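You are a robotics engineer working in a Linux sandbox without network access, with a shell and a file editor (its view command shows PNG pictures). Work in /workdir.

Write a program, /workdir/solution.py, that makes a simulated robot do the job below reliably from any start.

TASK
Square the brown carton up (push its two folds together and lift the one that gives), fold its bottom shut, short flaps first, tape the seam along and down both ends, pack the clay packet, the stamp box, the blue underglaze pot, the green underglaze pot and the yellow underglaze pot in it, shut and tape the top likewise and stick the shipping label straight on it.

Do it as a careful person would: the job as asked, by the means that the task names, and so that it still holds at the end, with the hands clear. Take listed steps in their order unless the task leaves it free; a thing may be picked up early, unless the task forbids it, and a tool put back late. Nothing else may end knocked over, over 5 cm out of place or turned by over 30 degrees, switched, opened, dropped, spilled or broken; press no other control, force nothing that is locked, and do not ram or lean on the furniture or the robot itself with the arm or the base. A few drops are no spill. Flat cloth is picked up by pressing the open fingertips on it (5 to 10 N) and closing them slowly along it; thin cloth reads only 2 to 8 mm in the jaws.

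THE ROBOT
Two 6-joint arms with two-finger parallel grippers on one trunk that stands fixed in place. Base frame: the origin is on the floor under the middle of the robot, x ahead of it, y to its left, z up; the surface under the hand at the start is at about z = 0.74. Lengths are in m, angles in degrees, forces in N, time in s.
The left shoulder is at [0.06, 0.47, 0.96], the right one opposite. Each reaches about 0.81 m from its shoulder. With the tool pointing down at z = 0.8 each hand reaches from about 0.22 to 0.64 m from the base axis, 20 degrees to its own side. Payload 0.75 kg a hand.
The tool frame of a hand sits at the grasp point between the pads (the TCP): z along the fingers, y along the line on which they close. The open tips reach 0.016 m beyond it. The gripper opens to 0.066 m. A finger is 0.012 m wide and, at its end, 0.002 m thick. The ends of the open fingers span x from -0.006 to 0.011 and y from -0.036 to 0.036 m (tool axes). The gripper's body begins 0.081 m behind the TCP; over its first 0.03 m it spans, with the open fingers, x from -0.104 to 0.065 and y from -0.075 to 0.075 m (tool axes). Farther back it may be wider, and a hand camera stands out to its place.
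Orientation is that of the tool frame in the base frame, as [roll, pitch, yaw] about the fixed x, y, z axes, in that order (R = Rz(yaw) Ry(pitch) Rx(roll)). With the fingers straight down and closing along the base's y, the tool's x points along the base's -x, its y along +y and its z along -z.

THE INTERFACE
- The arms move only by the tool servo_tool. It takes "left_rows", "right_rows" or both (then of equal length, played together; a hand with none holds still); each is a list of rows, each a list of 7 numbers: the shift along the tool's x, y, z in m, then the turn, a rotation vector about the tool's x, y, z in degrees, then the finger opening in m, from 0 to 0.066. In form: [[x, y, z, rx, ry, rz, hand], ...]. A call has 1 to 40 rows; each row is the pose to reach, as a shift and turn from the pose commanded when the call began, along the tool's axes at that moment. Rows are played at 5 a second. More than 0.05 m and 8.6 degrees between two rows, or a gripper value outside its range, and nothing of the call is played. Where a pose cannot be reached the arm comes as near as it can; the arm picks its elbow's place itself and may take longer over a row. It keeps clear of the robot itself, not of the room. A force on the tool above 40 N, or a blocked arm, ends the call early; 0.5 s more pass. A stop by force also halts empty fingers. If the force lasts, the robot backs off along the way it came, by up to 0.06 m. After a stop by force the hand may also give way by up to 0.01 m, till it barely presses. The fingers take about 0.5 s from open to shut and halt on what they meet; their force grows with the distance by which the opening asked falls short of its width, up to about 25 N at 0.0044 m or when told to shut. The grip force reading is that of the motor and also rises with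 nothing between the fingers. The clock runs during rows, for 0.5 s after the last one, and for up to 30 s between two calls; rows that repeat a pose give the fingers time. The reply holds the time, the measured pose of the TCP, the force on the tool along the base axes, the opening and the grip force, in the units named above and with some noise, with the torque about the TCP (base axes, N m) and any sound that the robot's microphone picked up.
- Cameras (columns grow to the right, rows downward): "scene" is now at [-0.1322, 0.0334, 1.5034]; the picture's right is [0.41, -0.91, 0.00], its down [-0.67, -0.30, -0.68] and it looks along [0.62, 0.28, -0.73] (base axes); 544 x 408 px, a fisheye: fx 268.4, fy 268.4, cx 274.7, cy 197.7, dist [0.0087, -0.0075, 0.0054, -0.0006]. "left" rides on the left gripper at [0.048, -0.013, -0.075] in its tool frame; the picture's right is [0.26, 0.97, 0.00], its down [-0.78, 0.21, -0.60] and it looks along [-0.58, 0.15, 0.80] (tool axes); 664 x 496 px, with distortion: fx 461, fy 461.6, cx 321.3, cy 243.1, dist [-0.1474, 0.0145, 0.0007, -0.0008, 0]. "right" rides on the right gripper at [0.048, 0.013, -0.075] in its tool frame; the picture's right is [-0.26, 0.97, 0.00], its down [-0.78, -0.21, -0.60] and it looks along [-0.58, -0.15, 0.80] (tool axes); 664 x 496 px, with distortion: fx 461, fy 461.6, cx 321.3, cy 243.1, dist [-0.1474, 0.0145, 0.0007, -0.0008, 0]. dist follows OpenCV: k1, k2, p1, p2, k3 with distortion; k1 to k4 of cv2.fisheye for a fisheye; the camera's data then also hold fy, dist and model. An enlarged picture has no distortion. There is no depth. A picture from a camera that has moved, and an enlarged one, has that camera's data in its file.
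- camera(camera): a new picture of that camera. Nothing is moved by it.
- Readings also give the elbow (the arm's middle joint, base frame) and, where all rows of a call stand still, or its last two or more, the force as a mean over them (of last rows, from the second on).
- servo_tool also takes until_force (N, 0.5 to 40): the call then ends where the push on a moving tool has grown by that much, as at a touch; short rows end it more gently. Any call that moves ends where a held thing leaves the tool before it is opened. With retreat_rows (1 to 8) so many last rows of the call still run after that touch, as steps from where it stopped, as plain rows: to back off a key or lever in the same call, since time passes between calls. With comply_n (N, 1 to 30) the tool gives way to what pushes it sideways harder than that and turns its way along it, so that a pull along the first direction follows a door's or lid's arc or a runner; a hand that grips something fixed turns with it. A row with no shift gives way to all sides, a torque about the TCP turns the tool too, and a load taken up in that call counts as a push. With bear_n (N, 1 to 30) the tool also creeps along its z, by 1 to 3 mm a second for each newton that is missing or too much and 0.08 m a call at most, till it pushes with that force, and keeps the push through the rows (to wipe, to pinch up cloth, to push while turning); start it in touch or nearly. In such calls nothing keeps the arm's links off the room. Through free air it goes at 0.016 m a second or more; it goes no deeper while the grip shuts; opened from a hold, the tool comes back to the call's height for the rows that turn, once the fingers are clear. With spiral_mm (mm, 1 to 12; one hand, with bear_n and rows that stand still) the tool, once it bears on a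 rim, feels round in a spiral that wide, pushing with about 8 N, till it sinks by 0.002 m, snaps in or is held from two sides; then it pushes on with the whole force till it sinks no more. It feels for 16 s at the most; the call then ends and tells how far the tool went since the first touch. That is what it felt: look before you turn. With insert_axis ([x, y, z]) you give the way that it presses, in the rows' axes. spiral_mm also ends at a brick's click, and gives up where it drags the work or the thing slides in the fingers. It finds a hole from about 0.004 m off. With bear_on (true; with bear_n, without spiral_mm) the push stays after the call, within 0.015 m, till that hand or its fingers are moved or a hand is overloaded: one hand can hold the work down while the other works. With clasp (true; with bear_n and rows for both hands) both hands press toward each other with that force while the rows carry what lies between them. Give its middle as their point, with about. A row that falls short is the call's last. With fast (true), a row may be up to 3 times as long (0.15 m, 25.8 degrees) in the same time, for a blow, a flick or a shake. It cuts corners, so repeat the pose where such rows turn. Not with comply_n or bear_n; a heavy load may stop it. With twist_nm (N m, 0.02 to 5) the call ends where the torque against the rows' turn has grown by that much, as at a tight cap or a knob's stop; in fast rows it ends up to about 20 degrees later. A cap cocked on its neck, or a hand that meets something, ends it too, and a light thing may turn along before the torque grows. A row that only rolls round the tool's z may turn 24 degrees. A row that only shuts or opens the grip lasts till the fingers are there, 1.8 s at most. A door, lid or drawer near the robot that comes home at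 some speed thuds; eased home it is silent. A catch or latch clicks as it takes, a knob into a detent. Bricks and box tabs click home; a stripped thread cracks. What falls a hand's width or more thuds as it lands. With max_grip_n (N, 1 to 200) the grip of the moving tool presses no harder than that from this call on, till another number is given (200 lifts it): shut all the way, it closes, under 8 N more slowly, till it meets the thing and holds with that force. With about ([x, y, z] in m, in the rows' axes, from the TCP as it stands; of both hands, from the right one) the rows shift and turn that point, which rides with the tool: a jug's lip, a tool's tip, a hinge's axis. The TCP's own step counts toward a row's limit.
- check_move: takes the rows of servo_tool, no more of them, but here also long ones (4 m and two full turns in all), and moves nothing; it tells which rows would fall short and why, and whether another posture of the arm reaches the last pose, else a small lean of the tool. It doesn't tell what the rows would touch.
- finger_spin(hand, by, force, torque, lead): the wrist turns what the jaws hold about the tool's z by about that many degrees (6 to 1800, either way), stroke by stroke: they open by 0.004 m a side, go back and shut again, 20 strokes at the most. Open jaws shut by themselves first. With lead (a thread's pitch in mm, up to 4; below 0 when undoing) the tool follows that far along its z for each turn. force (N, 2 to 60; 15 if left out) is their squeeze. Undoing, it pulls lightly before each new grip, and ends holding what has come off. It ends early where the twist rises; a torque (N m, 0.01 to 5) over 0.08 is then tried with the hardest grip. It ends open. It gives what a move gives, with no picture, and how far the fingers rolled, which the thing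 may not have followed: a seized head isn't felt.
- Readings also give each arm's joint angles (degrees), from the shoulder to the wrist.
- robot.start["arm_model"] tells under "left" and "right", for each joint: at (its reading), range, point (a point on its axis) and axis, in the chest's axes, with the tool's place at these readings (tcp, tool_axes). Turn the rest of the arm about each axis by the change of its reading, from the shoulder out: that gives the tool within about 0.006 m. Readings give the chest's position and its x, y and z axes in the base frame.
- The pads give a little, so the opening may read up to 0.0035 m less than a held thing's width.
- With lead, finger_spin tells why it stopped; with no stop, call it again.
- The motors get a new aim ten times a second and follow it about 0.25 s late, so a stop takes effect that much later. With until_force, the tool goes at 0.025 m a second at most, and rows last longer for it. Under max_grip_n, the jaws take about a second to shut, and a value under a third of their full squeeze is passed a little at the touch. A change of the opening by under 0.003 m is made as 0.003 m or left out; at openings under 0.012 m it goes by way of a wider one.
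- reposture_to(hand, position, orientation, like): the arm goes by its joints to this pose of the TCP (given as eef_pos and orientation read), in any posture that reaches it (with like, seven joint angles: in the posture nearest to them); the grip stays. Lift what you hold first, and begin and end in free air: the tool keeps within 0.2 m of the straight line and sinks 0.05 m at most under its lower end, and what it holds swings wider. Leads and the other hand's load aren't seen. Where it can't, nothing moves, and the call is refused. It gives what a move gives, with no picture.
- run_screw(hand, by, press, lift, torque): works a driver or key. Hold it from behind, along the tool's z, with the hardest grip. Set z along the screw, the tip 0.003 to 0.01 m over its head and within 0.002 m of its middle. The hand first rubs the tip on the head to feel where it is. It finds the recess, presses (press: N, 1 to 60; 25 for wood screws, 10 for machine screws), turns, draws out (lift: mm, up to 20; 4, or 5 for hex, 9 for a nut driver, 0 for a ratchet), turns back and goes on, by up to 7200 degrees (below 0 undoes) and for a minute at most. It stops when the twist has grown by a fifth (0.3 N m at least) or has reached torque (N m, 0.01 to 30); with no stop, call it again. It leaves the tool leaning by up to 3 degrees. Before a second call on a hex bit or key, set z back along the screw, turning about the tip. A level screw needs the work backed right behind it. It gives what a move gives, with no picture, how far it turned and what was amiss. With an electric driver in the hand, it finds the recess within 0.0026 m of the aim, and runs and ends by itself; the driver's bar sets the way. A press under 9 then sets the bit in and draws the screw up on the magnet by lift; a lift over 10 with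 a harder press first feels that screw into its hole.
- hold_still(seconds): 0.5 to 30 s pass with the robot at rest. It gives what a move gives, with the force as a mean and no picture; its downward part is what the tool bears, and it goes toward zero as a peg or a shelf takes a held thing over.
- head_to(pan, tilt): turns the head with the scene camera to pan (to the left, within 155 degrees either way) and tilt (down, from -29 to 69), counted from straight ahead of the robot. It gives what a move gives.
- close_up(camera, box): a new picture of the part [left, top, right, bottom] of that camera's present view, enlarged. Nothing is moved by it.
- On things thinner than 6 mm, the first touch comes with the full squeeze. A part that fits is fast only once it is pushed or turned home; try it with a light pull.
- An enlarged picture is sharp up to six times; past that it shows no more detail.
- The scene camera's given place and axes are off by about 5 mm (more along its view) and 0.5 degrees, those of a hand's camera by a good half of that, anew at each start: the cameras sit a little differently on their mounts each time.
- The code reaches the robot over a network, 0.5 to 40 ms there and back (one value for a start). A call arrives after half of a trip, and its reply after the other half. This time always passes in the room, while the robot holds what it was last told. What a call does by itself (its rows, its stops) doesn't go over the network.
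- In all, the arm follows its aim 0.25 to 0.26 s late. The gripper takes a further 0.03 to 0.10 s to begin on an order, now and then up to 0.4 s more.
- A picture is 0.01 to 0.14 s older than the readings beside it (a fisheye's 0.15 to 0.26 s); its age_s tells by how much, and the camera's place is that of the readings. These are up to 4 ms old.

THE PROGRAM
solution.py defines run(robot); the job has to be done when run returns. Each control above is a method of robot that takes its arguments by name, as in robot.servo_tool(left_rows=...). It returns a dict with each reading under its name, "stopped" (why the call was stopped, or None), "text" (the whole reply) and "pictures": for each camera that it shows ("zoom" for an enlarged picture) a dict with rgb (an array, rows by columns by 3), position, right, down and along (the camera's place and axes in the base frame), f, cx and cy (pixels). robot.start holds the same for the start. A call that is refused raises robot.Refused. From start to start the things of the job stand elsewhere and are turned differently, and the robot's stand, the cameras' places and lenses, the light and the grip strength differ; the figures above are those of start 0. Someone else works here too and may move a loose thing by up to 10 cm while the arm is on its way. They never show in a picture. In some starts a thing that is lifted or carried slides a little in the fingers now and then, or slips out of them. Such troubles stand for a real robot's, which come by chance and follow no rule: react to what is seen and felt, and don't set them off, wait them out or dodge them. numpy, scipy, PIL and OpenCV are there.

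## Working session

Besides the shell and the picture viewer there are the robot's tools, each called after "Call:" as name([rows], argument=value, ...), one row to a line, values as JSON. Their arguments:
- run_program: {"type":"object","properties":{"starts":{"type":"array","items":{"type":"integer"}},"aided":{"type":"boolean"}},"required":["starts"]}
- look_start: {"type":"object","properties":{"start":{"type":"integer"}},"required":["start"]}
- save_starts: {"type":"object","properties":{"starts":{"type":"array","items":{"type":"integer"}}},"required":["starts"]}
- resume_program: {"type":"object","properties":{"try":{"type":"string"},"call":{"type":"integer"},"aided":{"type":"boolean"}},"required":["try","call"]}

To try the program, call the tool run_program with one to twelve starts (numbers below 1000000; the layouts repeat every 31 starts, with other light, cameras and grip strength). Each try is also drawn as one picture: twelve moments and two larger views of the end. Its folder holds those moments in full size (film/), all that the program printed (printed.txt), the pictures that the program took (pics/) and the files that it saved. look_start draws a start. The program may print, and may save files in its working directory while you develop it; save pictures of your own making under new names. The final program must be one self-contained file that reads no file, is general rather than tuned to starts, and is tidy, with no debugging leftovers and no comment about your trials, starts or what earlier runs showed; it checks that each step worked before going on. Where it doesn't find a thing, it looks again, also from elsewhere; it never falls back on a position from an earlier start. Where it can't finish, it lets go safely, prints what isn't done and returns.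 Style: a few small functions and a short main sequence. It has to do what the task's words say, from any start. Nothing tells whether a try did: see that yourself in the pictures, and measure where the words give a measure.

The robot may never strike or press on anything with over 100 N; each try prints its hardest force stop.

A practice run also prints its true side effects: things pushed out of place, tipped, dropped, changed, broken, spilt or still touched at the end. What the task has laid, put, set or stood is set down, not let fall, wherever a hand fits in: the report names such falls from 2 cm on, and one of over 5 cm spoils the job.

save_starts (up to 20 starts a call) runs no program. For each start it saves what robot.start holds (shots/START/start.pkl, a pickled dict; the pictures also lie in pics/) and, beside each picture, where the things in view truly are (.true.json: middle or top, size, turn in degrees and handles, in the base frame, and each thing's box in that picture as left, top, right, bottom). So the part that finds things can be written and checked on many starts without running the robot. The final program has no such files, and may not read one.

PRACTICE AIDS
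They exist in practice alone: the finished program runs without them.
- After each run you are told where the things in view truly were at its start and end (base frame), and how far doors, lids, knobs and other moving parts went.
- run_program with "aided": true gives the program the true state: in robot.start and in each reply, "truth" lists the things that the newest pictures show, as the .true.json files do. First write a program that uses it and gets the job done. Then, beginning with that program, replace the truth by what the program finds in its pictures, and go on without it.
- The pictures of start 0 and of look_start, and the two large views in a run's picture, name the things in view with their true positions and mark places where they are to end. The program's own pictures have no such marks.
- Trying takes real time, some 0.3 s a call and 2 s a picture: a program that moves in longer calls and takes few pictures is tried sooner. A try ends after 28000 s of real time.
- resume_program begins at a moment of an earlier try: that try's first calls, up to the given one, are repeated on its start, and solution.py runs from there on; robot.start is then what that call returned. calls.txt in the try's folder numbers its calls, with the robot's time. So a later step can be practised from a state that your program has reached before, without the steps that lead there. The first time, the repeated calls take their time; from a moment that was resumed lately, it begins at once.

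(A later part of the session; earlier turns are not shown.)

```bash
cd /workdir; cat dev/p1_sight.py
```

```text
# ---------------------------------------------------------------- fitting shapes to pictures

# Points on a thing's edges, the edges' directions, the two faces that meet there, and points on its faces.
Shape = namedtuple('Shape', 'points tangents faces body')
# Where a thing stands, how it is turned, and how well its shape fits there (0 to 1).
Place = namedtuple('Place', 'p yaw score', defaults=(1,))


def line(a, b, count, face=Z, other=None):
    points = a + (b - a) * (np.arange(count)[:, None] + 0.5) / count
    return Shape(points, np.tile(unit(b - a), (count, 1)), np.tile([face, face if other is None else other], (count, 1, 1)), np.zeros((0, 3)))


def joined(*shapes):
    return Shape(*map(np.concatenate, zip(*shapes)))


def outline(corners, count):
    """A level polygon, seen from above."""
    shape = joined(*(line(a, b, count) for a, b in zip(corners, np.roll(corners, -1, axis=0))))
    middle = np.mean(corners, axis=0)
    return shape._replace(body=np.concatenate([middle + (shape.points[::2] - middle) * k for k in (0.5, 0.85)]))


def oblong(length, width, z, centre=ZERO):
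    return np.array([centre + (length * i / 2, width * j / 2, z) for i, j in ((1, 1), (-1, 1), (-1, -1), (1, -1))])


def disc(radius, centre):
    return outline(np.array([centre + heading(a) * radius for a in range(0, 360, 12)]), 1)


def walls(length, width, height, count):
    """The feet and the upright edges of a box on the table."""
    feet, out = oblong(length, width, TABLE), (Y, -X, -Y, X)
    shape = joined(*(line(feet[i], feet[(i + 1) % 4], count, out[i]) for i in range(4)),
                   *(line(feet[i], feet[i] + Z * height, count, out[i], out[i - 1]) for i in range(4)))
    return shape._replace(body=shape.points[:4 * count] * (0.8, 0.8, 1) + Z * height * 0.4)


def cuboid(length, width, height, count=6):
    return joined(outline(oblong(length, width, TABLE + height), count), walls(length, width, height, count // 2))


def hue_mask(picture, hues, saturations, values=(0.15, 2)):
    h, s, v = cv2.split(cv2.cvtColor(smooth(picture), cv2.COLOR_RGB2HSV))
    return (abs(wrap(h - np.mean(hues))) <= np.ptp(hues) / 2) & (s >= saturations[0]) & (s <= saturations[1]) & (v > values[0]) & (v < values[1])


def smooth(picture):
    return cv2.GaussianBlur(picture['rgb'].astype(np.float32) / 255, (0, 0), 0.8)


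def coloured(picture, colour):
    """The mask of one of the COLOURS. The green of the pot is told from the table's by how much purer it is."""
    mask = hue_mask(picture, *COLOURS[colour])
    if colour == 'green':
        purity = np.log(smooth(picture)[..., 1] + 0.05) - np.log(smooth(picture)[..., 0] + 0.05)
        table = coloured(picture, 'table')
        mask &= purity > 0.13 + (np.median(purity[table]) if table.mean() > 0.18 else 0.1)
    return mask


COLOURS = {'table': ((58, 175), (0.07, 0.45)), 'card': ((26, 44), (0.33, 0.75)), 'taped card': ((15, 46), (0.3, 1), (0.03, 2)),
           'orange': ((16, 38), (0.55, 1), (0.3, 2)),
           'red': ((-12, 13), (0.5, 1)), 'yellow': ((45, 66), (0.33, 1), (0.35, 2)), 'green': ((105, 170), (0.22, 1)),
           'blue': ((205, 250), (0.3, 1), (0.25, 2)), 'white': ((0, 360), (0, 0.09), (0.58, 2))}


def sampled(picture, image, points):
    """The image's values at these points of space; zero outside it."""
    pixels = project(picture, points).astype(np.float32).reshape(-1, points.shape[-2], 2)
    parts = [cv2.remap(image, part, None, cv2.INTER_LINEAR) for part in np.array_split(pixels, len(pixels) // 30000 + 1)]
    return np.concatenate(parts).reshape(points.shape[:-1] + image.shape[2:])


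def placed(vectors, yaws):
    c, s = (f(yaws).reshape((-1,) + (1,) * (vectors.ndim - 1)) for f in (cos, sin))
    x, y, z = np.moveaxis(vectors, -1, 0)
    return np.stack([c * x - s * y, s * x + c * y, z + 0 * c], axis=-1)


def contrast(picture, image, points, tangents, gap):
    """How much the two sides of each edge differ (0 to 1); what is hidden or out of view counts as undecided."""
    across = np.cross(tangents, points - picture['position'])
    across *= gap / np.linalg.norm(across, axis=-1, keepdims=True)
    a, b = (sampled(picture, image, points + side) for side in (across, -across))
    step = np.linalg.norm(a - b, axis=-1)
    return np.where(np.minimum(a[..., 0], b[..., 0]) <= 0, 0.35, step / (step + 12))


def features(picture, colour, hide_robot=True):
    """Lightness (below zero on the robot), two axes of colour and the mask of the colour looked for."""
    mask = cv2.GaussianBlur(coloured(picture, colour).astype(np.float32), (0, 0), 0.8)
    lab = cv2.cvtColor(smooth(picture), cv2.COLOR_RGB2Lab)
    robot = ((lab[..., 0] < 36) & (np.linalg.norm(lab[..., 1:], axis=-1) < 4.5) & hide_robot & (colour != 'white')).astype(np.uint8)
    robot = cv2.morphologyEx(robot, cv2.MORPH_OPEN, np.ones((4, 4)))
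    if picture['position'][2] > 1.4:
        cv2.fillPoly(robot, [project(picture, outline(PLATE * (0.5, 1, 1) + X * PLATE[0, 0] / 2, 12).points).astype(np.int32)], 1)
    lab[cv2.dilate(robot, np.ones((5, 5))) > 0, 0] = -1000
    return np.dstack([lab * np.float32([0.6, 1, 1]), mask * 15])


def rate(picture, image, shape, poses, gap):
    shift = (poses * (1, 1, 0))[:, None]
    points, tangents, faces, body = (placed(part, poses[:, 2]) for part in shape)
    seen = np.einsum('knfi,kni->knf', faces, picture['position'] - points - shift).max(axis=-1) > 0
    edges = np.sum(contrast(picture, image, points + shift, tangents, gap) * seen, axis=1) / seen.sum(axis=1)
    return 0.75 * edges + 0.25 * sampled(picture, image, body + shift)[..., 3].mean(axis=1) / 15


def fit(picture, shape, colour, guesses, span, turn):
    """The Place at which the shape fits best, within span and turn of one of the guesses."""
    image, radius = features(picture, colour), np.linalg.norm(shape.points[:, :2], axis=1).max()
    gap = np.clip(radius / 12, 0.003, 0.008)
    step = vec(gap, gap, np.degrees(gap / radius) * (turn > 0)) * 1.3

    def around(poses, counts):
        grid = np.stack(np.meshgrid(*(np.arange(-n, n + 1) for n in counts)), axis=-1).reshape(-1, 3)
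        return (poses[:, None] + grid * step).reshape(-1, 3)

    poses = around(np.array([(*g.p[:2], g.yaw) for g in guesses]), np.round(vec(span, span, turn) / np.maximum(step, 1e-9)))
    pixel = norm(guesses[0].p - picture['position']) / picture['f']
    for keep in (30, 12, 5, 2, 1):
        scores = np.concatenate([rate(picture, image, shape, part, max(gap, 1.2 * pixel)) for part in np.array_split(poses, len(poses) // 1500 + 1)])
        best = poses[np.argsort(-scores)[:keep]]
        step, gap = step / 2, max(gap / 2, 0.001)
        poses = np.unique(around(best, (1, 1, int(turn > 0))).round(6), axis=0)
    return Place(level(best[0], TABLE), best[0, 2], scores.max())


def blobs(picture, colour, z, least, most=1):
    """Places on the level z of the patches of that colour and size (m2), the largest first."""
    _, _, stats, middles = cv2.connectedComponentsWithStats(coloured(picture, colour).astype(np.uint8))
    points = on_level(picture, middles, z)
    areas = stats[:, cv2.CC_STAT_AREA] * np.sum((points - picture['position']) ** 2, axis=1) / picture['f'] ** 2
    return [Place(points[i], 0) for i in np.argsort(-areas) if i and least < areas[i] < most]


# ---------------------------------------------------------------- the head's camera

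# The robot's own base plate, on which the camera's place and colour cast are checked.
PLATE = oblong(0.4184, 1.2008, 0.8364, vec(-0.03, 0, 0))


def calibration(picture):
    """The shift, the turn and the colour gains that make the plate in the picture look as it is."""
    points, tangents, _, _ = joined(*(line(PLATE[i], PLATE[(i + 1) % 4], n) for i, n in enumerate((25, 40, 25, 60))))
    image = cv2.cvtColor(smooth(picture), cv2.COLOR_RGB2Lab)
    out, offsets, arms = np.cross(tangents, Z), np.linspace(-0.025, 0.025, 101), points - picture['position']
    profiles = np.mean([sampled(picture, image, (points + tangents * along)[:, None] + out[:, None] * offsets[:, None])
                        for along in np.linspace(-0.012, 0.012, 9)], axis=0)
    profiles = cv2.GaussianBlur(profiles, (9, 1), 2)
    steps = np.linalg.norm(profiles[:, 4:] - profiles[:, :-4], axis=-1)
    peaks = (steps[:, 1:-1] > 1.3) & (steps[:, 1:-1] >= steps[:, 2:]) & (steps[:, 1:-1] >= steps[:, :-2])
    misses = offsets[3:-3][peaks.argmax(axis=1)]
    normals = np.cross(tangents, arms)
    normals /= np.sum(normals * out, axis=1, keepdims=True)
    rows = np.hstack([normals * 0.005, np.cross(arms, normals) * np.radians(0.5)])
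    good = (profiles[..., 0].min(axis=1) > 0) & peaks.any(axis=1)
    error = least_squares(lambda e: np.r_[(rows @ e + misses)[good] / 0.001, e * 0.7], np.zeros(6), loss='cauchy').x
    grey = np.median(sampled(picture, smooth(picture), outline(oblong(0.14, 0.5, 0.833, X * 0.1), 12).body[None])[0], axis=0)
    return error[:3] * 0.005, turned(error[3:] * 0.5), np.float32(grey.mean() / grey)


def corrected(picture, shift=ZERO, turn=np.eye(3), gains=1):
    glare = np.clip((picture['rgb'].astype(np.float32) - 215) / 40, 0, 1)
    rgb = np.minimum(picture['rgb'] * (gains + (np.maximum(gains, 1) - gains) * glare), 255)
    return dict(picture, rgb=rgb, position=picture['position'] + shift,
                **{axis: turn @ picture[axis] for axis in ('right', 'down', 'along')})


# ---------------------------------------------------------------- finding the things

LENGTH, WIDTH, HEIGHT, FLAP, BOARD = 0.22, 0.15, 0.104, 0.075, 0.0035
BOTTOM_UP, TOP_UP = TABLE + 0.187, TABLE + 0.111

# The lying carton: the middle of its lowest wall, the way from its left fold to its right one, and how far it is open.
Tube = namedtuple('Tube', 'p yaw angle')
# The upright carton: the middle of its upper rim, and the ways of its long walls (to the left) and of its short walls (ahead).
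# The flaps' angles count inward from upright: the far one, the right one, the near one and the left one.
Box = namedtuple('Box', 'top t s flaps', defaults=(None,))


def box_at(top, degrees, skew=0):
    return Box(top, heading(degrees), heading(degrees - 90 + skew))


FLAT = outline(oblong(0.376, 0.259, TABLE + 0.009), 14)
LABEL_LEVEL = TABLE + 0.075
LABEL = outline(oblong(0.114, 0.076, LABEL_LEVEL), 10)
# The gun's axes: x from where its handle is gripped to its nose, z up as it lies on its side.
HANDLE, HUB, ROLLER = vec(-0.047, 0, 0), vec(0.077, 0.026, 0), vec(0.183, -0.033, 0)
GUN = joined(disc(0.054, Z * 0.793)._replace(body=np.zeros((0, 3))), disc(0.0375, Z * 0.796), outline(oblong(0.13, 0.021, 0.784, HANDLE - HUB), 10))
HELD_GUN = joined(*(disc(radius, centre + Z * z)._replace(body=np.zeros((0, 3))) for radius, centre, z in ((0.054, HUB, 0.024), (0.012, ROLLER, 0.025))),
                  disc(0.0375, HUB + Z * 0.027), line(ROLLER + vec(0.012, 0, -0.024), ROLLER + vec(0.012, 0, 0.024), 12))

# The width is what the jaws take, at the height grasp.
Kind = namedtuple('Kind', 'width length height grasp weight colour')
GOODS = {'stamp box': Kind(0.05, 0.075, 0.032, 0.031, 0.6, 'orange'), 'clay packet': Kind(0.052, 0.085, 0.038, 0.031, 3, 'white'),
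         **{colour + ' pot': Kind(0.042, 0.042, 0.046, 0.038, 0.8, colour) for colour in ('yellow', 'blue', 'green')}}


def from_above(picture, colour, xs, ys):
    """The mask of a colour on a grid of the table's level."""
    return sampled(picture, coloured(picture, colour).astype(np.float32), np.stack(np.broadcast_arrays(xs[:, None], ys, TABLE), axis=-1)) > 0.5


def find_table(picture):
    """The near edge and the left edge of the work table."""
    xs, ys = np.arange(0.2, 0.7, 0.004), np.arange(-0.5, 0.6, 0.004)
    green = from_above(picture, 'table', xs, ys)
    near = xs[np.argmax(green[:, ys < 0.22].mean(axis=1) > 0.2)]
    return near, ys[green[(xs > near) & (xs < near + 0.3)].mean(axis=0) > 0.3].max(initial=0)


def best_fit(picture, shape, colour, guesses, span, turn, least=0.45):
    place = fit(picture, shape, colour, guesses[:5], span, turn) if guesses else None
    return place if place and place.score > least else None


def find_flat(picture, near, left):
    xs, ys = np.arange(near, near + 0.42, 0.005), np.arange(-0.65, left, 0.005)
    i, j = np.nonzero(from_above(picture, 'card', xs, ys))
    guesses = [Place(vec(np.median(xs[i]), np.median(ys[j]), TABLE), -70)] if len(i) > 1000 else []
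    return best_fit(picture, FLAT, 'card', guesses, 0.06, 90)


def find_label(picture):
    guesses = [g for g in blobs(picture, 'white', LABEL_LEVEL, 0.002, 0.012) if 0.4 < g.p[0] < 0.8 and -0.15 < g.p[1] < 0.4]
    return best_fit(picture, LABEL, 'white', guesses, 0.03, 50, 0.55)


def find_gun(picture):
    guesses = [g for g in blobs(picture, 'red', 0.796, 0.0015) if g.p[1] < -0.25]
    place = best_fit(picture, GUN, 'red', guesses, 0.015, 70)
    return place and place._replace(p=level(place.p - rot(Z, place.yaw) @ HUB, TABLE + 0.029))


def fit_good(picture, name, guesses, span, turn):
    kind = GOODS[name]
    if kind.width == kind.length:
        return best_fit(picture, disc(kind.width / 2, Z * (TABLE + kind.height)), kind.colour, guesses, span, 0, 0.55)
    return best_fit(picture, cuboid(kind.width, kind.length, kind.height), kind.colour, guesses, span, turn, 0.4)


def find_good(picture, name, allowed):
    """Where one of the goods stands, among the points that are allowed."""
    orange = GOODS[name].colour == 'orange'
    guesses = [g for g in blobs(picture, GOODS[name].colour, TABLE + 0.03, 0.0002 if orange else 0.0005, 0.008) if allowed(g.p)]
    return fit_good(picture, name, guesses, 0.04 if orange else 0.02, 90)


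def carton_faces(foot, t, s, up, height, flaps):
    """A corner and two sides of each wall and each upper flap, for many cartons at once. A flap's angle counts inward."""
    corners = [foot + t * i * (LENGTH + BOARD) / 2 + s * j * (WIDTH + BOARD) / 2 for i, j in ((1, 1), (-1, 1), (-1, -1), (1, -1), (1, 1))]
    faces = []
    for k, (a, b) in enumerate(zip(corners, corners[1:])):
        rise, angle = up * (height - 0.004 * (k % 2)), flaps[:, k:k + 1]
        inward = np.cross(b - a, up) / norm((b - a)[0])
        faces += [(a, b - a, rise), (a + rise + (up * np.maximum(sin(angle), 0) + inward * np.maximum(-sin(angle), 0) / 2) * BOARD, b - a, FLAP * (up * cos(angle) + inward * sin(angle)))]
    return np.array([np.broadcast_arrays(*face) for face in faces], np.float32).transpose(2, 0, 1, 3)


def standing(z, numbers):
    """The numbers are x, y, the seam's heading, the skew and the four flaps' angles."""
    box = box_at(numbers[:, :2] @ [X, Y] + Z * TABLE, numbers[:, 2:3], numbers[:, 3:4])
    return carton_faces(*box[:3], Z, z - TABLE, numbers[:, 4:])


def lying(numbers):
    """The numbers are those of a Tube."""
    yaw, angle = numbers[:, 2:3], numbers[:, 3:4]
    s, up = heading(yaw) * cos(angle) + Z * sin(angle), heading(yaw - 90)
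    foot = numbers[:, :2] @ [X, Y] + Z * (TABLE + 0.006) + s * WIDTH / 2 - up * 0.131
    return carton_faces(foot, heading(yaw), s, up, BOTTOM_UP - TABLE, 0 * numbers)


def in_view(picture, faces, points):
    sides = np.concatenate([faces[:, :, 1:], np.cross(faces[:, :, 1:2], faces[:, :, 2:])], axis=2)
    eye, seen = ((p - faces[:, :, :1]) @ np.linalg.inv(sides) for p in (np.float32(picture['position']), points[:, None]))
    share = eye[..., 2:] / (eye[..., 2:] - seen[..., 2:] + 1e-9)
    across, along, _ = np.moveaxis(abs(eye + (seen - eye) * share - 0.5), -1, 0)
    return ~np.any((share[..., 0] < 0.992) & (across < 0.51) & (along < 0.51), axis=1)


def edge_fit(picture, image, faces, gap):
    """How much better than chance the edges in view show in the picture. A hinge counts as far as its flap is bent."""
    steps = (np.arange(8) + 0.5) / 8
    marks = np.float32([(1, *pair) for step in steps for pair in ((step, 0), (step, 1), (0, step), (1, step))])
    points = (marks @ faces).reshape(len(faces), -1, 3)
    tangents = (np.tile(np.float32([Y, Y, Z, Z]), (len(steps), 1)) @ faces).reshape(points.shape)
    weights = np.tile([(1, 0, 0.5, 0.5), (1, 1, 0.5, 0.5)], (len(faces), 4, len(steps)))
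    weights[:, 1::2, ::4] = np.linalg.norm(np.cross(faces[:, 1::2, 2], unit(faces[0, 0, 2])), axis=-1)[..., None] / FLAP
    weights = weights.reshape(len(faces), -1) * in_view(picture, faces, points)
    return np.mean((contrast(picture, image, points, tangents, gap) - 0.35) * weights, axis=1) * 2


def outline_fit(picture, image, faces):
    """How much more card than other things the faces cover in the picture, as a share of the carton's size."""
    gain = cv2.resize((image[..., 3] / 7.5 - 1) * (image[..., 0] > 0), None, fx=0.25, fy=0.25, interpolation=cv2.INTER_AREA)
    corners = project(picture, np.array([(1, 0, 0), (1, 1, 0), (1, 1, 1), (1, 0, 1)]) @ faces)
    gains = []
    for quads in np.int32(corners.reshape(len(faces), -1, 4, 2) * 4 - 6):
        cover = np.zeros(gain.shape, np.uint8)
        for quad in quads:
            cv2.fillConvexPoly(cover, quad, 1, shift=4)
        gains.append(gain[cover > 0].sum())
    return np.array(gains) / (0.25 * 0.25 * picture['f'] / norm(faces[0, 0, 0] - picture['position'])) ** 2


def refined(score, guess, spread):
    """The numbers, about spread from the guess, at which score(many numbers, gap) is highest, as the gap across the edges narrows."""
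    random, middle, scatter = np.random.default_rng(0), np.zeros(len(guess)), np.eye(len(guess)) * 4
    for gap in np.geomspace(0.009, 0.0018, 22):
        tries = random.multivariate_normal(middle, scatter, 240)
        best = tries[np.argsort(0.005 * np.log1p(tries ** 2).sum(axis=1) - score(guess + tries * spread, gap))[:24]]
        scatter = 0.5 * scatter + 0.5 * (best - middle).T @ (best - middle) / len(best)
        middle = best.mean(axis=0)
    return guess + middle * spread


def fit_carton(picture, faces_of, guess, spread):
    """The numbers at which faces_of(numbers) is most like the picture, and how well its edges show there."""
    image = features(picture, 'taped card')

    def score(numbers, gap):
        faces = faces_of(numbers)
        return edge_fit(picture, image, faces, gap) + outline_fit(picture, image, faces) * gap * 50

    numbers = refined(score, guess, spread)
    return numbers, edge_fit(picture, image, faces_of(numbers[None]), 0.0018)[0]


def fit_held(picture, shape, colour, origin, axes, pivot, spread):
    """The origin and the axes of a thing in the hand, which may have slid and turned about pivot, and how well its shape fits."""
    image = features(picture, colour, False)

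    def moved(numbers, points):
        return (points - pivot) @ (axes @ turned(numbers[:, 3:])).transpose(0, 2, 1) + origin + (pivot + numbers[:, None, :3]) @ axes.T

    def score(numbers, gap):
        points = moved(numbers, shape.points)
        edges = contrast(picture, image, points, moved(numbers, shape.points + shape.tangents) - points, gap * 0.7)
        return 0.75 * edges.mean(axis=1) + 0.25 * sampled(picture, image, moved(numbers, shape.body))[..., 3].mean(axis=1) / 15

    best = refined(score, np.zeros(6), spread)[None]
    return moved(best, ZERO[None])[0, 0], axes @ turned(best[0, 3:]), score(best, 0.0018)[0]


def find_held_gun(picture, origin, axes, grip):
    *pose, score = fit_held(picture, HELD_GUN, 'red', origin, axes, grip, vec(0.007, 0.005, 0.005, 3, 7, 3))
    log('   gun score', round(score, 2))
    return pose if score > 0.42 else None


def find_roller(picture, guess, t, s):
    """Where the gun's roller is on the level of the guess, going by its black end."""
    light = np.clip((smooth(picture).max(axis=-1) - 0.17) * 6, 0, 1)
    steps, angles = np.arange(-0.05, 0.0505, 0.001), np.arange(0, 360, 20)[:, None]
    points, spokes = (guess + steps[:, None, None] * t + steps[:, None] * s).reshape(-1, 1, 3), t * cos(angles) + Z * sin(angles)
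    end = -s * np.where(spokes @ (guess - picture['position']) > 0, 0.028, 0.024)[:, None]
    core, inside, outside = (sampled(picture, light, points + end + spokes * radius).mean(axis=1) for radius in (0.005, 0.01, 0.015))
    scores = outside - (core + inside) / 2 - np.linalg.norm(points[:, 0] - guess, axis=1) * 2
    log('   roller score', round(scores.max(), 2))
    return Place(points[scores.argmax(), 0], 0) if scores.max() > 0.35 else None


def find_tube(picture, guess, spread):
    for scale in (1, 6):
        numbers, score = fit_carton(picture, lying, vec(*guess.p[:2], *guess[1:]), np.maximum(spread, vec(0.005, 0.005, 2, 4) * (scale - 1)))
        if score > 0.045:
            return Tube(level(numbers, TABLE), *numbers[2:])


def find_box(picture, guess):
    """The carton as it is expected; where that fits badly, with its flaps at other angles or farther off."""
    z, best, highest = guess.top[2], None, 0.04
    for spread in (vec(0.012, 0.012, 5, 5, *[8] * 4), vec(0.012, 0.012, 5, 5, *[30] * 4), vec(0.04, 0.04, 14, 8, *[15] * 4)):
        numbers, score = fit_carton(picture, partial(standing, z), vec(*guess.top[:2], azimuth(guess.t), 0, *guess.flaps), spread)
        log('   score', round(score, 3), ii(numbers[4:]))
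        if score > highest:
            best, highest = box_at(level(numbers, z), *numbers[2:4])._replace(flaps=numbers[4:]), score + 0.003
        if highest > 0.075:
            break
    return best


# A thing on the table that hands and carton are to stay clear of; its length lies along yaw.
Block = namedtuple('Block', 'p yaw length width height')


def clearance(points, blocks):
    """The least distance of the points from the blocks; below zero inside."""
    least = 1
    for block in blocks:
        q = abs((np.reshape(points, (-1, 3)) - level(block.p, TABLE)) @ rot(Z, block.yaw)) - (block.length / 2, block.width / 2, block.height)
        least = min(least, np.min(np.linalg.norm(np.maximum(q, 0), axis=1) + np.minimum(q.max(axis=1), 0)))
    return least


class Bench:
    """What has been seen of the table and the things on it."""

    def __init__(self, bot):
        self.bot, self.goods, self.tube, self.box = bot, {}, None, None
        bot.rest(*bot.arms)
        bot.look()
        self.near, self.left = find_table(bot.scene)
        self.see_label()
        self.see_gun()
        self.see_flat()
        picture = bot.zoom(vec(self.near + 0.2, self.left - 0.22, TABLE), 0.34)
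        for name in GOODS:
            self.goods[name] = self.seek(picture, name) or self.see_good(name)

    def see_label(self):
        self.label = self.bot.find('label', find_label, vec(self.near + 0.33, self.left - 0.18, LABEL_LEVEL), 0.22, [self.bot.left])
        return self.label

    def see_gun(self):
        self.gun = self.bot.find('tape gun', find_gun, vec(self.near + 0.23, self.left - 0.84, TABLE), 0.3, [self.bot.right])
        return self.gun

    def see_flat(self):
        self.flat = self.bot.find('carton', lambda picture: find_flat(picture, self.near, self.left),
                                  vec(self.near + 0.19, self.left - 0.5, TABLE), 0.38, self.bot.arms)
        return self.flat

    def see_tube(self, spread):
        self.bot.rest(*self.bot.arms)
        self.tube = self.bot.find('carton', lambda picture: find_tube(picture, self.tube, spread), self.tube.p + heading(self.tube.yaw) * 0.05, 0.28)
        return self.tube

    def see_box(self, long, short, free=None):
        """Look at the upright carton, whose flaps should stand at these angles; the free arms (else both) make way."""
        self.bot.rest(*(self.bot.arms if free is None else free))
        far, near = np.broadcast_to(long, 2)
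        guess = self.box._replace(flaps=(far, short, near, short))
        self.box = self.bot.find('carton', lambda picture: find_box(picture, guess), guess.top - Z * 0.05, 0.24)
        return self.box

    def station(self, z):
        """Where the carton is shut and taped."""
        return box_at(vec(max(0.39, self.near + 0.09), -0.09, z), 138)

    def packing_place(self):
        x = max(0.36, self.near + 0.05)
        return box_at(vec(x, 0.06 + (x - 0.36) / 2, TOP_UP), 90)

    def seek(self, picture, name):
        last = self.goods.get(name)

        def allowed(p):
            on_table = 0.2 < p[0] < self.near + 0.43 and -0.35 < p[1] < self.left
            return (on_table or (last and norm((p - last.p)[:2]) < 0.14)) and clearance(level(p, TABLE), self.blocks(name)[1:]) > 0.005 and norm(p - level(self.feeder().p, p[2])) > 0.055
        return find_good(picture, name, allowed)

    def see_good(self, name, free=()):
        last = self.goods.get(name)
        point, radius = (last.p, 0.2) if last else (vec(self.near + 0.2, self.left - 0.3, TABLE), 0.4)
        self.goods[name] = self.bot.find(name, lambda picture: self.seek(picture, name), point, radius, free)
        return self.goods[name]

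    def feeder(self):
        return Block(self.label.p + heading(self.label.yaw) * 0.014, self.label.yaw, 0.145, 0.12, 0.078)

    def blocks(self, but=None):
        return [self.feeder()] + [Block(place.p, place.yaw, *GOODS[name][:3]) for name, place in self.goods.items() if name != but]
```

```bash
cd /workdir; cat dev/p2_flat.py dev/p2_moves.py
```

```text
# ---------------------------------------------------------------- the lying carton

def together(steps):
    return {arm: [step[arm] for step in steps] for arm in steps[0]}


def on_flat(flat, spot):
    return level(flat.p + rot(Z, flat.yaw) @ spot, FLAT.points[0, 2])


def slide_flat(bot, flat, goal, spots):
    """Press the fingertips on {arm: spot of the carton} and slide it to goal."""
    def ways(share, force, rise=0.0):
        at = Place(flat.p + (goal.p - flat.p + np.clip((goal.p - flat.p) / 2, -0.006, 0.006)) * share, flat.yaw + (goal.yaw - flat.yaw) * share)
        return {arm: arm.touch(on_flat(at, spot) + Z * rise, frame(-Z, x=level(arm.shoulder - on_flat(at, spot))), 0.02, -Z * force)
                for arm, spot in spots.items()}

    bot.swing(ways(0, 0, 0.14))
    bot.fly(ways(0, 0, 0.025))
    bot.move(together([ways(share, 8) for share in np.linspace(0, 1, 9)]), 0.07)
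    bot.fly(together([ways(1, 0), ways(1, 0, 0.14)]))


def bring_flat_in(bot, bench):
    """Slide the flat carton to where both hands reach its folds, clear of the feeder and the tape gun."""
    x = max(bench.near + 0.035, np.clip(bench.label.p[0] - 0.225, 0.33, max(0.38, bench.near + 0.07)))
    hub, handle = (bench.gun.p + rot(Z, bench.gun.yaw) @ part for part in (HUB, HANDLE))
    goal = Place(vec(x, max(-0.13, hub[1] + 0.34, handle[1] + 0.29), TABLE), -90)
    for _ in range(5):
        bot.rest(*bot.arms)
        flat = bench.see_flat()
        log(bot.n, 'flat', mm(flat.p - goal.p), round(flat.yaw))
        if abs(flat.p - goal.p)[0] < 0.01 and abs(flat.p - goal.p)[1] < 0.025 and abs(flat.yaw - goal.yaw) < 7:
            return

        def effort(arm, spot):
            points = [on_flat(at, spot) for at in (flat, goal)]
            return max(norm((p - arm.shoulder)[:2]) + (p[0] < bench.near + 0.02) for p in points)

        spots = {arm: min((vec(-x * arm.sign, y, 0) for x, y in product((0.14, 0.1), (-0.08, 0, 0.08))), key=lambda spot: effort(arm, spot))
                 for arm in bot.arms}
        if max(effort(*choice) for choice in spots.items()) < 0.67:
            slide_flat(bot, flat, goal, spots)
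        else:
            slide_flat(bot, flat, goal._replace(yaw=flat.yaw), {bot.right: ZERO})
    raise Failure('the flat carton cannot be slid into place')


class Folds:
    """The poses of both hands on the lying carton: the left one stops the left fold, the right one takes the right fold round."""

    def __init__(self, bot, tube):
        self.left, self.right, self.u = bot.left, bot.right, heading(tube.yaw)
        self.stop, self.foot = tube.p - self.u * 0.113 + Z * 0.002, tube.p + self.u * LENGTH / 2 + Z * BOARD

    def wall(self, angle, radius=WIDTH):
        return (self.u * cos(angle) + Z * sin(angle)) * radius

    def side_by_side(self, angle, push):
        R = frame(sloped(-self.u, 54), x=-Z)
        return at_tip(self.foot + self.wall(angle) + R @ X * 0.006, R, 0.05, push)

    def astride(self, angle, push):
        """The fold in the jaws, which open as it does."""
        slope, opening = np.interp(angle, (84, 100, 135), (42, 56, 68)), np.interp(angle, (42, 60, 88, 100), (0.022, 0.034, 0.054, OPEN))
        R, steep = frame(sloped(-self.u, slope), x=np.cross(self.u, Z)), max(angle, slope)
        depth = opening * cos(slope) / sin(steep) - BOARD / np.tan(np.radians(steep / 2))
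        tip = self.foot + self.wall(angle) - self.wall(steep, depth) + self.wall(steep - 90, BOARD)
        return at_tip(tip, R, opening, push, across=-opening / 2 * np.sign(R[2, 1]))

    def ways(self, hold, angle, force=0, down=0, out=0, up=0):
        along = unit(self.u * LENGTH + self.wall(angle))
        R = frame(sloped(self.u, np.interp(angle, (11, 43, 85), (65, 58, 43))), x=np.cross(self.u, Z))
        ways = {self.left: at_tip(self.stop, R, 0, self.u * force - Z * min(3, max(down, force / 6))), self.right: hold(angle, -along * force - Z * down)}
        return {arm: way._replace(p=way.p - self.u * out * arm.sign + Z * up) for arm, way in ways.items()}

    def felt(self, direction):
        """Take over from the hands where the flat carton's folds are in that direction."""
        missed = [direction * ((arm.p - way.p) @ direction) for arm, way in self.ways(self.side_by_side, 2).items()]
        self.stop, self.foot = self.stop + missed[0], self.foot + missed[1]


def lift_fold(bot, folds):
    """Push the folds together, with the fingertips on the table, and lift the right one."""
    ways = partial(folds.ways, folds.side_by_side)
    bot.swing(ways(2, out=0.03, up=0.12))
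    bot.fly(ways(2, out=0.025, up=0.025), 0.1)
    bot.move(ways(2, 0, 3, out=0.025, up=-0.002), 0.04)
    folds.felt(Z)
    bot.move(ways(2, 7, 2), 0.04)
    folds.felt(folds.u)
    bot.move(ways(2, 18, 2), 0.04)
    bot.move(together([ways(*pose) for pose in ((7, 18), (13, 16), (25, 11), (45, 7), (62, 5), (82, 4))]), 0.05)
    bot.call('hold_still', seconds=2)
    bot.fly(together([ways(60, out=0.04, up=0.01), ways(60, out=0.07, up=0.13)]), 0.1)


def overfold(bot, folds, start, seconds):
    """Take the lifted fold and press the carton over as far as it goes, so that it springs back to square."""
    left, right = bot.arms
    ways = partial(folds.ways, folds.astride)

    def wide(pose):
        return {left: pose[left], right: pose[right]._replace(grip=OPEN)}

    bot.swing(wide(ways(start, out=0.04, up=0.13)))
    bot.fly(wide(ways(start, out=0.035, up=0.02)), 0.1)
    bot.move(together([{left: ways(start, out=0.015)[left], right: wide(ways(start))[right]}] + [ways(start, force) for force in (0, 1, 2, 3)]), 0.04)
    bot.move(together([ways(angle, 4, np.interp(angle, (84, 96), (0, 7))) for angle in (*np.linspace(start, 60, 4), 70, 80, 88, 96)]), 0.05)
    bot.angles()
    bot.move({left: ways(96, out=0.05)[left], right: folds.astride(99, -folds.u * 2 - Z * 9)}, 0.08)
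    bot.move({left: ways(96, out=0.15, up=0.1)[left], right: [folds.astride(angle, -folds.u * 2 - Z * down) for angle, down in ((101, 8), (110, 5), (122, 3), (135, 3))]}, 0.08)
    bot.move({right: Way(push=-Z * 14)})
    bot.call('hold_still', seconds=seconds)
    bot.move({right: [folds.astride(angle, -Z * down) for angle, down in ((133, 3), (120, 2), (108, 2), (98, 1))]
              + [wide(ways(98, out=0.02 + gap, up=gap))[right] for gap in (0.015, 0.08)]}, 0.07)


def open_carton(bot, bench):
    """Lift the fold, and fold the carton over till it stays square by itself."""
    for _ in range(6):
        if not bench.tube or bench.tube.angle < 18:
            bring_flat_in(bot, bench)
            bench.tube = Tube(bench.flat.p - heading(bench.flat.yaw) * (WIDTH / 2 + 0.01), bench.flat.yaw, 33)
            lift_fold(bot, Folds(bot, bench.tube))
            bench.see_tube(vec(0.003, 0.008, 2, 1.5))
        else:
            overfold(bot, Folds(bot, bench.tube), bench.tube.angle, 5)
            bench.tube = bench.tube._replace(p=bench.tube.p + heading(bench.tube.yaw) * 0.01, angle=91)
            if bench.see_tube(vec(0.005, 0.008, 2, 3)).angle > 82:
                return
    raise Failure('the carton does not open')


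def stand_up(bot, bench):
    """Pinch the upper bottom flap, draw the carton nearer and tip it over its far end, so that it stands bottom up."""
    right, tube, depth = bot.right, bench.tube, WIDTH + 0.005
    ahead, across = heading(tube.yaw + 90), heading(tube.yaw)

    def way(edge, tilt, slope, grip=0, out=ZERO):
        hinge = edge - sloped(ahead, tilt) * 0.187 + sloped(ahead, tilt - 90) * depth
        return Way(hinge - sloped(ahead, slope) * 0.05 + out, frame(sloped(ahead, slope), x=across), grip)

    start = tube.p + ahead * 0.131 + across * WIDTH * cos(tube.angle)
    end = start - ahead * (start[0] + depth / 2 - bench.station(0).top[0] - 0.01)
    before = way(start, 0, 25, OPEN, -sloped(ahead, 25) * 0.06 - Z * 0.035)
    bot.swing({right: before._replace(p=before.p + Z * 0.1)})
    bot.fly({right: before}, 0.1)
    bot.move({right: [way(start, 0, 25, grip, -Z * down) for grip, down in ((OPEN, 0.018), (0.04, 0.01), (0.02, 0), (0, 0), (0, 0), (0, 0), (0, 0))]}, 0.05)
    bot.move({right: [way(start, 15, 40), way((start + end) / 2, 24, 52), way(end, 27, 52)]})
    bot.angles()
    bot.move({right: [way(end, tilt, slope, 0, -Z * down) for tilt, slope, down in
                      ((35, 54, 0.007), (45, 57, 0.009), (60, 59, 0.009), (75, 60, 0.006), (90, 60, 0))]})
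    bot.move({right: [Way(grip=0.04), Way()]})
    bot.fly({right: right.touch(right.goal.p - right.goal.R @ Z * 0.07, right.goal.R)})
    bench.box = box_at(level(end + ahead * depth / 2, BOTTOM_UP), tube.yaw + 180)


# ---------------------------------------------------------------- moving the upright carton

# The clasp: its turn from the seam, and how far the fingertips are from the carton's middle and below its top.
SLANT, CLASP_REACH, CLASP_DEPTH = 34.7, 0.112, 0.066


def along_short_flaps(bot, box, angle, radius, opening, lift=0):
    """Each hand along a short flap that leans outward by angle, the flap between its jaws."""
    ways = {}
    for arm in bot.arms:
        along = Z * cos(angle) + np.cross(Z, box.s) * arm.sign * sin(angle)
        aslant = 0.27 if arm is bot.right else 0
        R = frame(box.s * aslant - along, x=-box.s)
        ways[arm] = arm.touch(box.top - Z * 0.004 + box.t * arm.sign * LENGTH / 2 + along * radius + R @ Z * TIP, R, opening, Z * lift)
    return ways


def only(arms, ways):
    return {arm: ways[arm] for arm in arms}


def pinch_short_flaps(bot, arms, box, angle):
    bot.swing(only(arms, along_short_flaps(bot, box, angle, 0.14, OPEN)))
    bot.fly(only(arms, along_short_flaps(bot, box, angle, 0.055, OPEN)), 0.1)
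    bot.move({arm: [Way(grip=grip) for grip in (0.045, 0.03, 0.02, 0.012, 0, 0, 0)] for arm in arms})


def bend_short_flaps(bot, box, start, end):
    bot.move(together([along_short_flaps(bot, box, angle, 0.055, 0) for angle in np.linspace(start, end, 6)]), 0.06)


def carry(bot, box, goal, angle, lift=0.5):
    """Move the carton, and shear it, by its pinched short flaps."""
    turns = [wrap(azimuth(b) - azimuth(a)) for a, b in zip(box[1:3], goal[1:3])]
    path = [Box(box.top + (goal.top - box.top) * k + Z * 0.003, rot(Z, turns[0] * k) @ box.t, rot(Z, turns[1] * k) @ box.s) for k in np.linspace(0, 1, 7)]
    bot.move(together([along_short_flaps(bot, at, angle, 0.055, 0, lift) for at in path] + [along_short_flaps(bot, goal, angle, 0.055, 0)]), 0.06)


def let_go_of_short_flaps(bot, arms, box, angle):
    bot.move(only(arms, together([along_short_flaps(bot, box, angle, radius, opening)
                                  for radius, opening in ((0.055, 0.02), (0.055, 0.04), (0.055, 0.06), (0.14, 0.06))])), 0.1)


def skew(box):
    """By how much the short walls are turned from square."""
    return wrap(azimuth(box.s) - azimuth(box.t) + 90)


def near_to(box, goal):
    return norm(box.top - goal.top) < 0.02 and abs(wrap(azimuth(box.t) - azimuth(goal.t))) < 4 and abs(skew(box)) < 6.5


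def bring_to(bot, bench, goal, long):
    """Stand the open carton at goal."""
    for _ in range(4):
        if near_to(bench.see_box(long, 0), goal):
            return
        pinch_short_flaps(bot, bot.arms, bench.box, 0)
        carry(bot, bench.box, goal, 0, 0.5 if bench.goods else 2)
        let_go_of_short_flaps(bot, bot.arms, goal, 0)
        bench.box = goal
    raise Failure('the carton cannot be moved into place')


def clasp(bot, centre, direction, roll, force=0, gap=0.0, tilt=6):
    """The open jaws astride two opposite corners; at roll 0 the cameras are up, at -180 down."""
    ways = {}
    for arm in bot.arms:
        out = heading(direction) * arm.sign
        R = rot(np.cross(out, Z), tilt) @ rot(heading(direction), roll) @ frame(-out, x=Z)
        ways[arm] = at_tip(centre + out * (CLASP_REACH + gap), R, 0.056, -out * force, across=-0.005)
    return ways


def take_by_corners(bot, bench):
    for _ in range(3):
        box = bench.see_box(90, 90)
        centre, direction = box.top - Z * CLASP_DEPTH, azimuth(box.t) - SLANT
        bot.swing(clasp(bot, centre + Z * 0.08, direction, 12, 0, 0.075))
        bot.fly(clasp(bot, centre, direction, 12, 0, 0.055))
        bot.move(together([clasp(bot, centre, direction, 12, 0, 0.012), clasp(bot, centre, direction, 12, 8)]), 0.04)
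        log('   clasp', round(norm(bot.left.tip() - bot.right.tip()) - 2 * CLASP_REACH, 3), *bot.arms); bot.zoom(centre, .2); bot.angles()
        if norm(bot.left.tip() - bot.right.tip()) < 2 * CLASP_REACH + 0.018:
            return centre, direction
        bot.fly(together([clasp(bot, centre, direction, 12, 0, 0.055), clasp(bot, centre + Z * 0.08, direction, 12, 0, 0.075)]))
    raise Failure('the carton cannot be clasped')


def turn_over(bot, bench):
    """Clasp the carton by two corners, lift it, roll it over and set it on its bottom."""
    centre, direction = take_by_corners(bot, bench)
    air = vec(max(0.38, bench.near + 0.06), -0.04, 0.99)
    end = level(air, TABLE + CLASP_DEPTH + 0.008)
    bot.move(together([clasp(bot, *pose, 15) for pose in ((centre, direction, 12), (centre + Z * 0.04, direction, 12), (air, 100, 12), (air, 100, -78), (air, 100, -168), (end + Z * 0.03, 100, -168))]))
    log('   turned', *bot.arms); bot.angles()
    bot.move(clasp(bot, end, 100, -168, 15), 0.04)
    log('   set', *bot.arms); bot.angles()
    bot.fly(together([clasp(bot, end, 100, -168), clasp(bot, end + Z * 0.01, 100, -168, 0, 0.055), clasp(bot, end + Z * 0.12, 100, -168, 0, 0.075, 30)]), 0.1)
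    bench.box = box_at(level(air, TOP_UP), 70)
```

```bash
cd /workdir; cat dev/p3_flaps.py dev/p6_label.py
```

```text
# ---------------------------------------------------------------- the flaps

def hook(arm, hinge, way, angle, radius, R, opening, force, gap):
    """The jaws astride a flap that is bent toward way by angle, the hind fingertip gap behind its middle."""
    behind = Z * sin(angle) - way * cos(angle)
    ahead = R[:, 1] * np.sign(R[:, 1] @ way)
    tip = hinge + (Z * cos(angle) + way * sin(angle)) * radius + behind * gap
    return arm.touch(tip + ahead * opening / 2, R, opening, -behind * force)


def on_short_flaps(bot, box, angle, radius, slope, opening, force=0, gap=0.004):
    hinge = box.top - Z * 0.004 + box.s * 0.008
    return {arm: hook(arm, hinge + box.t * arm.sign * LENGTH / 2, -box.t * arm.sign, angle, radius,
                      rot(box.t, -6) @ frame(sloped(-box.t * arm.sign, slope), x=-box.s), opening, force, gap)
            for arm in bot.arms}


def astride_long_flaps(bot, box, angle, radius, roll, opening, gap=0.0, force=0):
    return {arm: hook(arm, box.top + box.s * arm.sign * WIDTH / 2 + box.t * 0.05, box.s * arm.sign, angle, radius,
                      rot(np.cross(Z, box.s), roll * arm.sign) @ frame(sloped(-box.t * arm.sign, slope), x=box.t * arm.sign), opening, force, gap)
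            for arm, slope in zip(bot.arms, (66, 80))}


def outside_long_flap(arm, box, angle, radius, force=0):
    """The left hand's shut fingers on the far flap; the right hand faces the near one, its fingers side by side."""
    along, behind = (Z * cos(a) - box.s * arm.sign * sin(a) for a in (angle, angle - 90))
    if arm.sign > 0:
        R, opening = rot(np.cross(Z, box.s), np.interp(angle, (-10, 40), (25, 0))) @ frame(sloped(-box.t, 63), x=box.t), 0
    else:
        R, opening = frame(sloped(box.s, np.interp(angle, (-70, -15), (76, 56))), x=-Z), 0.06
    return arm.touch(box.top + box.t * 0.005 + box.s * arm.sign * WIDTH / 2 + along * radius + behind * 0.006, R, opening, -behind * force)


def pinch_long_flaps_outward(bot, box):
    ways = partial(astride_long_flaps, bot, box)
    bot.swing(ways(0, 0.125, 0, 0.06, 0.03))
    bot.fly(ways(0, 0.042, 0, 0.06, 0.03), 0.1)
    bot.move(together([ways(0, 0.042, 0, opening, opening / 2) for opening in (0.04, 0.025, 0.012, 0, 0, 0)]
                      + [ways(angle, 0.042, angle, 0) for angle in (12, 24, 36, 36, 36)]), 0.06)


def spread_long_flaps(bot, box):
    """Bend both long flaps a little outward, so that the short ones pass between them."""
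    pinch_long_flaps_outward(bot, box)
    bot.fly(together([astride_long_flaps(bot, box, *pose) for pose in
                      ((18, 0.042, 18, 0), (16, 0.042, 16, 0.03, 0.015), (16, 0.042, 16, 0.06, 0.03), (12, 0.125, 12, 0.06, 0.03))]), 0.1)


def lay_long_flaps_out(bot, box):
    """Press the near flap flat while the left hand backs the carton at the far hinge; then the far flap, while the right hand weighs on it."""
    def press(*steps):
        bot.move(together([{arm: astride_long_flaps(bot, box, angle, radius, 0, 0.048, 0, force)[arm] for arm, (angle, radius, force) in zip(bot.arms, step)}
                           for step in steps]), 0.06)
        bot.snap(); bot.st(box)

    pinch_long_flaps_outward(bot, box)
    bot.move(together([astride_long_flaps(bot, box, *pose) for pose in ((24, 0.042, 24, 0), (20, 0.042, 15, 0.02), (20, 0.042, 5, 0.036))]), 0.06)
    press(((18, 0.018, 1), (24, 0.055, 1)), ((18, 0.018, 5), (40, 0.055, 6)))
    press(((18, 0.018, 3), (62, 0.055, 6)), ((18, 0.018, 0), (86, 0.055, 6)))
    press(((18, 0.052, 0), (86, 0.032, 10)), ((40, 0.055, 6), (86, 0.032, 10)))
    press(((62, 0.055, 6), (86, 0.032, 10)), ((84, 0.055, 6), (86, 0.032, 10)), ((100, 0.053, 6), (88, 0.053, 6)))
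    bot.call('hold_still', seconds=5)
    bot.fly(together([astride_long_flaps(bot, box, *pose) for pose in ((78, 0.055, 0, 0.05, 0.006, 3), (50, 0.056, 0, 0.05, 0.018), (30, 0.125, 0, 0.05, 0.018))]), 0.1)


def fold_short_flaps(bot, box):
    """Fold both short flaps far into the carton and hold them till they spring back no farther than level."""
    bot.swing(on_short_flaps(bot, box, 0, 0.125, 75, 0.06, gap=0.032))
    bot.fly(on_short_flaps(bot, box, 0, 0.052, 75, 0.06, gap=0.032))
    bot.move(together([on_short_flaps(bot, box, *pose) for pose in
                       ((0, 0.054, 72, 0.046, 0, 0.018), (0, 0.054, 70, 0.046, 1), (30, 0.054, 64, 0.046, 2), (55, 0.054, 60, 0.046, 2),
                        (75, 0.052, 60, 0.044, 2), (92, 0.046, 64, 0.02, 3), (120, 0.04, 76, 0.014, 3), (145, 0.038, 86, 0.014, 4), (170, 0.038, 94, 0.014, 6))]), 0.06)
    bot.call('hold_still', seconds=8)
    bot.angles(); bot.zoom(box.top, .25)
    bot.move(together([on_short_flaps(bot, box, angle, radius, slope, 0.014, 0, 0.012) for angle, radius, slope in
                       ((140, 0.038, 86), (105, 0.035, 76), (40, 0.06, 72), (10, 0.125, 72))]))


def bear(bot, box, ways, force):
    """Go to ways(force), with more force for as long as the soft left arm is pushed back. The force that it took."""
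    for _ in range(4):
        bot.move(ways(force), 0.05)
        bot.snap(); bot.st(box, force)
        if (bot.left.p - bot.left.goal.p) @ box.s < 0.009:
            break
        force += 2
    return force


def fold_long_flaps(bot, box):
    """Get under both long flaps from outside. The left hand backs the carton at the far flap's hinge while the near flap is shut."""
    left, right = bot.arms
    far, near = (partial(outside_long_flap, arm, box) for arm in bot.arms)
    under_far, under_near = np.minimum(box.flaps[::2], 0) - 25
    back = partial(far, -10, 0.02 if box.flaps[0] < 15 else -0.008)
    outside = {left: far(min(under_far, -60), 0.104), right: near(min(under_near, -60), 0.104)}
    bot.swing({arm: way._replace(p=level(way.p, box.top[2] + 0.125)) for arm, way in outside.items()})
    bot.fly(outside, 0.1)
    bot.move({left: [far(under_far, 0.06), far(-15, 0.056, 1), back(1)], right: [near(under_near, 0.06), near(-15, 0.057, 1)]}, 0.06)
    force = 7
    for angle in (12, 38):
        force = bear(bot, box, lambda f: {left: back(f), right: near(angle, 0.057, 6)}, force)
    bot.move({left: [back(force * 0.6), back(0), far(-15, 0.056)], right: [near(62, 0.053, 5), near(92, 0.046, 11)]}, 0.05)
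    force = 5
    for angle in (10, 35, 60):
        force = bear(bot, box, lambda f: {left: far(angle, 0.057, f)}, force + 1)
    bot.move({left: far(92, 0.052, 9)}, 0.05)
    bot.snap(); bot.st(box)
    bot.call('hold_still', seconds=6)
    bot.move({left: [far(75, 0.05), far(35, 0.055), far(0, 0.12)]})


def hold_long_flaps(bot, box):
    """The left hand comes down astride the seam and holds both flaps shut; the right one is then free."""
    left, right = bot.arms
    R = frame(sloped(-box.t, 56), x=box.t)
    ways = [hook(left, box.top + box.s * WIDTH / 2 + box.t * 0.08, -box.s, angle, radius, R, 0.048, force, gap)
            for angle, radius, force, gap in ((20, 0.11, 0, 0.01), (40, 0.056, 0, 0.01), (65, 0.052, 1, 0.004), (90, 0.051, 5, 0.004), (90, 0.051, 11, 0.004))]
    bot.fly({left: ways[0]})
    bot.fly({left: ways[1]}, 0.08)
    bot.move({left: ways[2:]}, 0.05)
    bot.fly({right: [Way(push=ZERO), Way(right.goal.p + Z * 0.02), Way(right.goal.p - box.s * 0.12 + Z * 0.1)]})


def flare(bot, bench):
    """Take the open carton to where the left hand reaches into it, and bend its flaps out of the way."""
    box, goal = bench.see_box(0, 0), bench.packing_place()
    pinch_short_flaps(bot, bot.arms, box, 0)
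    carry(bot, box, goal, 0)
    bend_short_flaps(bot, goal, 0, 85)
    bot.call('hold_still', seconds=5)
    bend_short_flaps(bot, goal, 85, 50)
    let_go_of_short_flaps(bot, bot.arms, goal, 50)
    bench.box = goal
    lay_long_flaps_out(bot, bench.see_box(0, -50))


def bring_back(bot, bench):
    """Raise the short flaps again and take the full carton to the station."""
    box, goal = bench.see_box(-58, -50), bench.station(TOP_UP)
    pinch_short_flaps(bot, bot.arms, box, 50)
    bend_short_flaps(bot, box, 50, 0)
    carry(bot, box, goal, 0, 2)
    let_go_of_short_flaps(bot, bot.arms, goal, 0)
    bench.box = goal


def shut_short_flaps(bot, bench):
    for _ in range(3):
        fold_short_flaps(bot, bench.box)
        if min(bench.see_box(bench.box.flaps[::2], 92).flaps[1::2]) > 78:
            return
    raise Failure('the short flaps do not stay down')


def shut_long_flaps(bot, bench):
    """Fold the long flaps, which the left hand goes on holding."""
    for _ in range(3):
        fold_long_flaps(bot, bench.box)
        box = bench.see_box((55, 90), 90, free=())
        if box.flaps[0] > 25 and box.flaps[2] > 72 and (bot.right.tip() - box.top) @ box.s > -0.055:
            hold_long_flaps(bot, box)
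            if min(bench.see_box(90, 90, free=[bot.right]).flaps[::2]) > 76:
                return
        bench.see_box(np.minimum(bench.box.flaps[::2], 50), 92)
    raise Failure('the long flaps do not shut')


# ---------------------------------------------------------------- the label

PINCH = vec(-0.043, 0, 0)


def at_label(point, yaw, grip=None):
    """The left fingertips at point, on the near end of a label that points along yaw."""
    return at_tip(point, rot(Z, yaw) @ rot(Y, 27) @ frame(heading(-30), x=heading(-120)), grip)


def take_label(bot, bench):
    left, label = bot.left, bench.see_label()
    point, back = level(label.p, LABEL_LEVEL) + rot(Z, label.yaw) @ PINCH, -heading(label.yaw - 30)
    bot.swing({left: at_label(point + back * 0.04 + Z * 0.13, label.yaw, 0.03)}, near=left.q)
    bot.fly({left: at_label(point + back * 0.04 + Z * 0.008, label.yaw)}, 0.1)
    bot.move({left: [at_label(point + Z * 0.002, label.yaw)] + [Way(grip=grip) for grip in (0.02, 0.012, 0, 0, 0, 0)]}, 0.04)
    bot.move({left: [at_label(point + Z * up - heading(label.yaw) * back, label.yaw) for up, back in ((0.04, 0.01), (0.14, 0.03))]}, 0.05)
    bot.zoom(point + Z * .1, .12); lab(bot)


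def lay_label(bot, box):
    """Let the free end touch first, draw the held end back and down, and leave the label under the right hand's fingers."""
    left, right = bot.arms
    yaw, middle, miss = azimuth(-box.t), box.top + Z * BOARD + box.s * 0.03, ZERO

    def held(along, up, grip=None):
        return at_label(middle + box.t * along + Z * up - miss, yaw, grip)

    bot.fly({left: held(0.01, 0.095)}, 0.1)
    bot.zoom(middle + Z * .04, .13); lab(bot)
    miss = box.s * ((np.array(bot.truth()['shipping label']['centre']) - middle) @ box.s)
    for pose in ((0.01, 0.09), (0.012, 0.065), (0.028, 0.045), (0.04, 0.022), (0.046, 0.007)):
        bot.move({left: held(*pose)}, 0.03)
        bot.zoom(middle, .13); lab(bot)
    R = frame(sloped(box.t, 70), y=box.s)
    bot.swing({right: right.touch(middle - box.t * 0.03 + Z * 0.07, R, 0.03)})
    bot.fly({right: right.touch(middle - box.t * 0.03 + Z * 0.02, R)})
    bot.move({right: [right.touch(middle + box.t * along, R, None, -Z * 6) for along in (-0.03, 0.005)]}, 0.04)
    bot.zoom(middle, .13); lab(bot)
    bot.move({left: [held(0.046, 0.012, 0.014)] * 3})
    bot.zoom(middle, .13); lab(bot)
    bot.move({left: held(0.08, 0.014)}, 0.03)
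    bot.zoom(middle, .13); lab(bot)
    bot.fly({left: held(0.11, 0.1)})
    bot.move({right: [right.touch(middle + box.t * 0.052, R, None, -Z * 6)]}, 0.04)
    bot.move({right: [Way(push=ZERO), Way(right.goal.p + Z * 0.04)]})
    bot.zoom(middle, .13); lab(bot)


def stick_label(bot, bench):
    box = bench.see_box(90, 90)
    take_label(bot, bench)
    lay_label(bot, box)
    bot.rest(*bot.arms)
    bot.zoom(box.top, .15); lab(bot)
```

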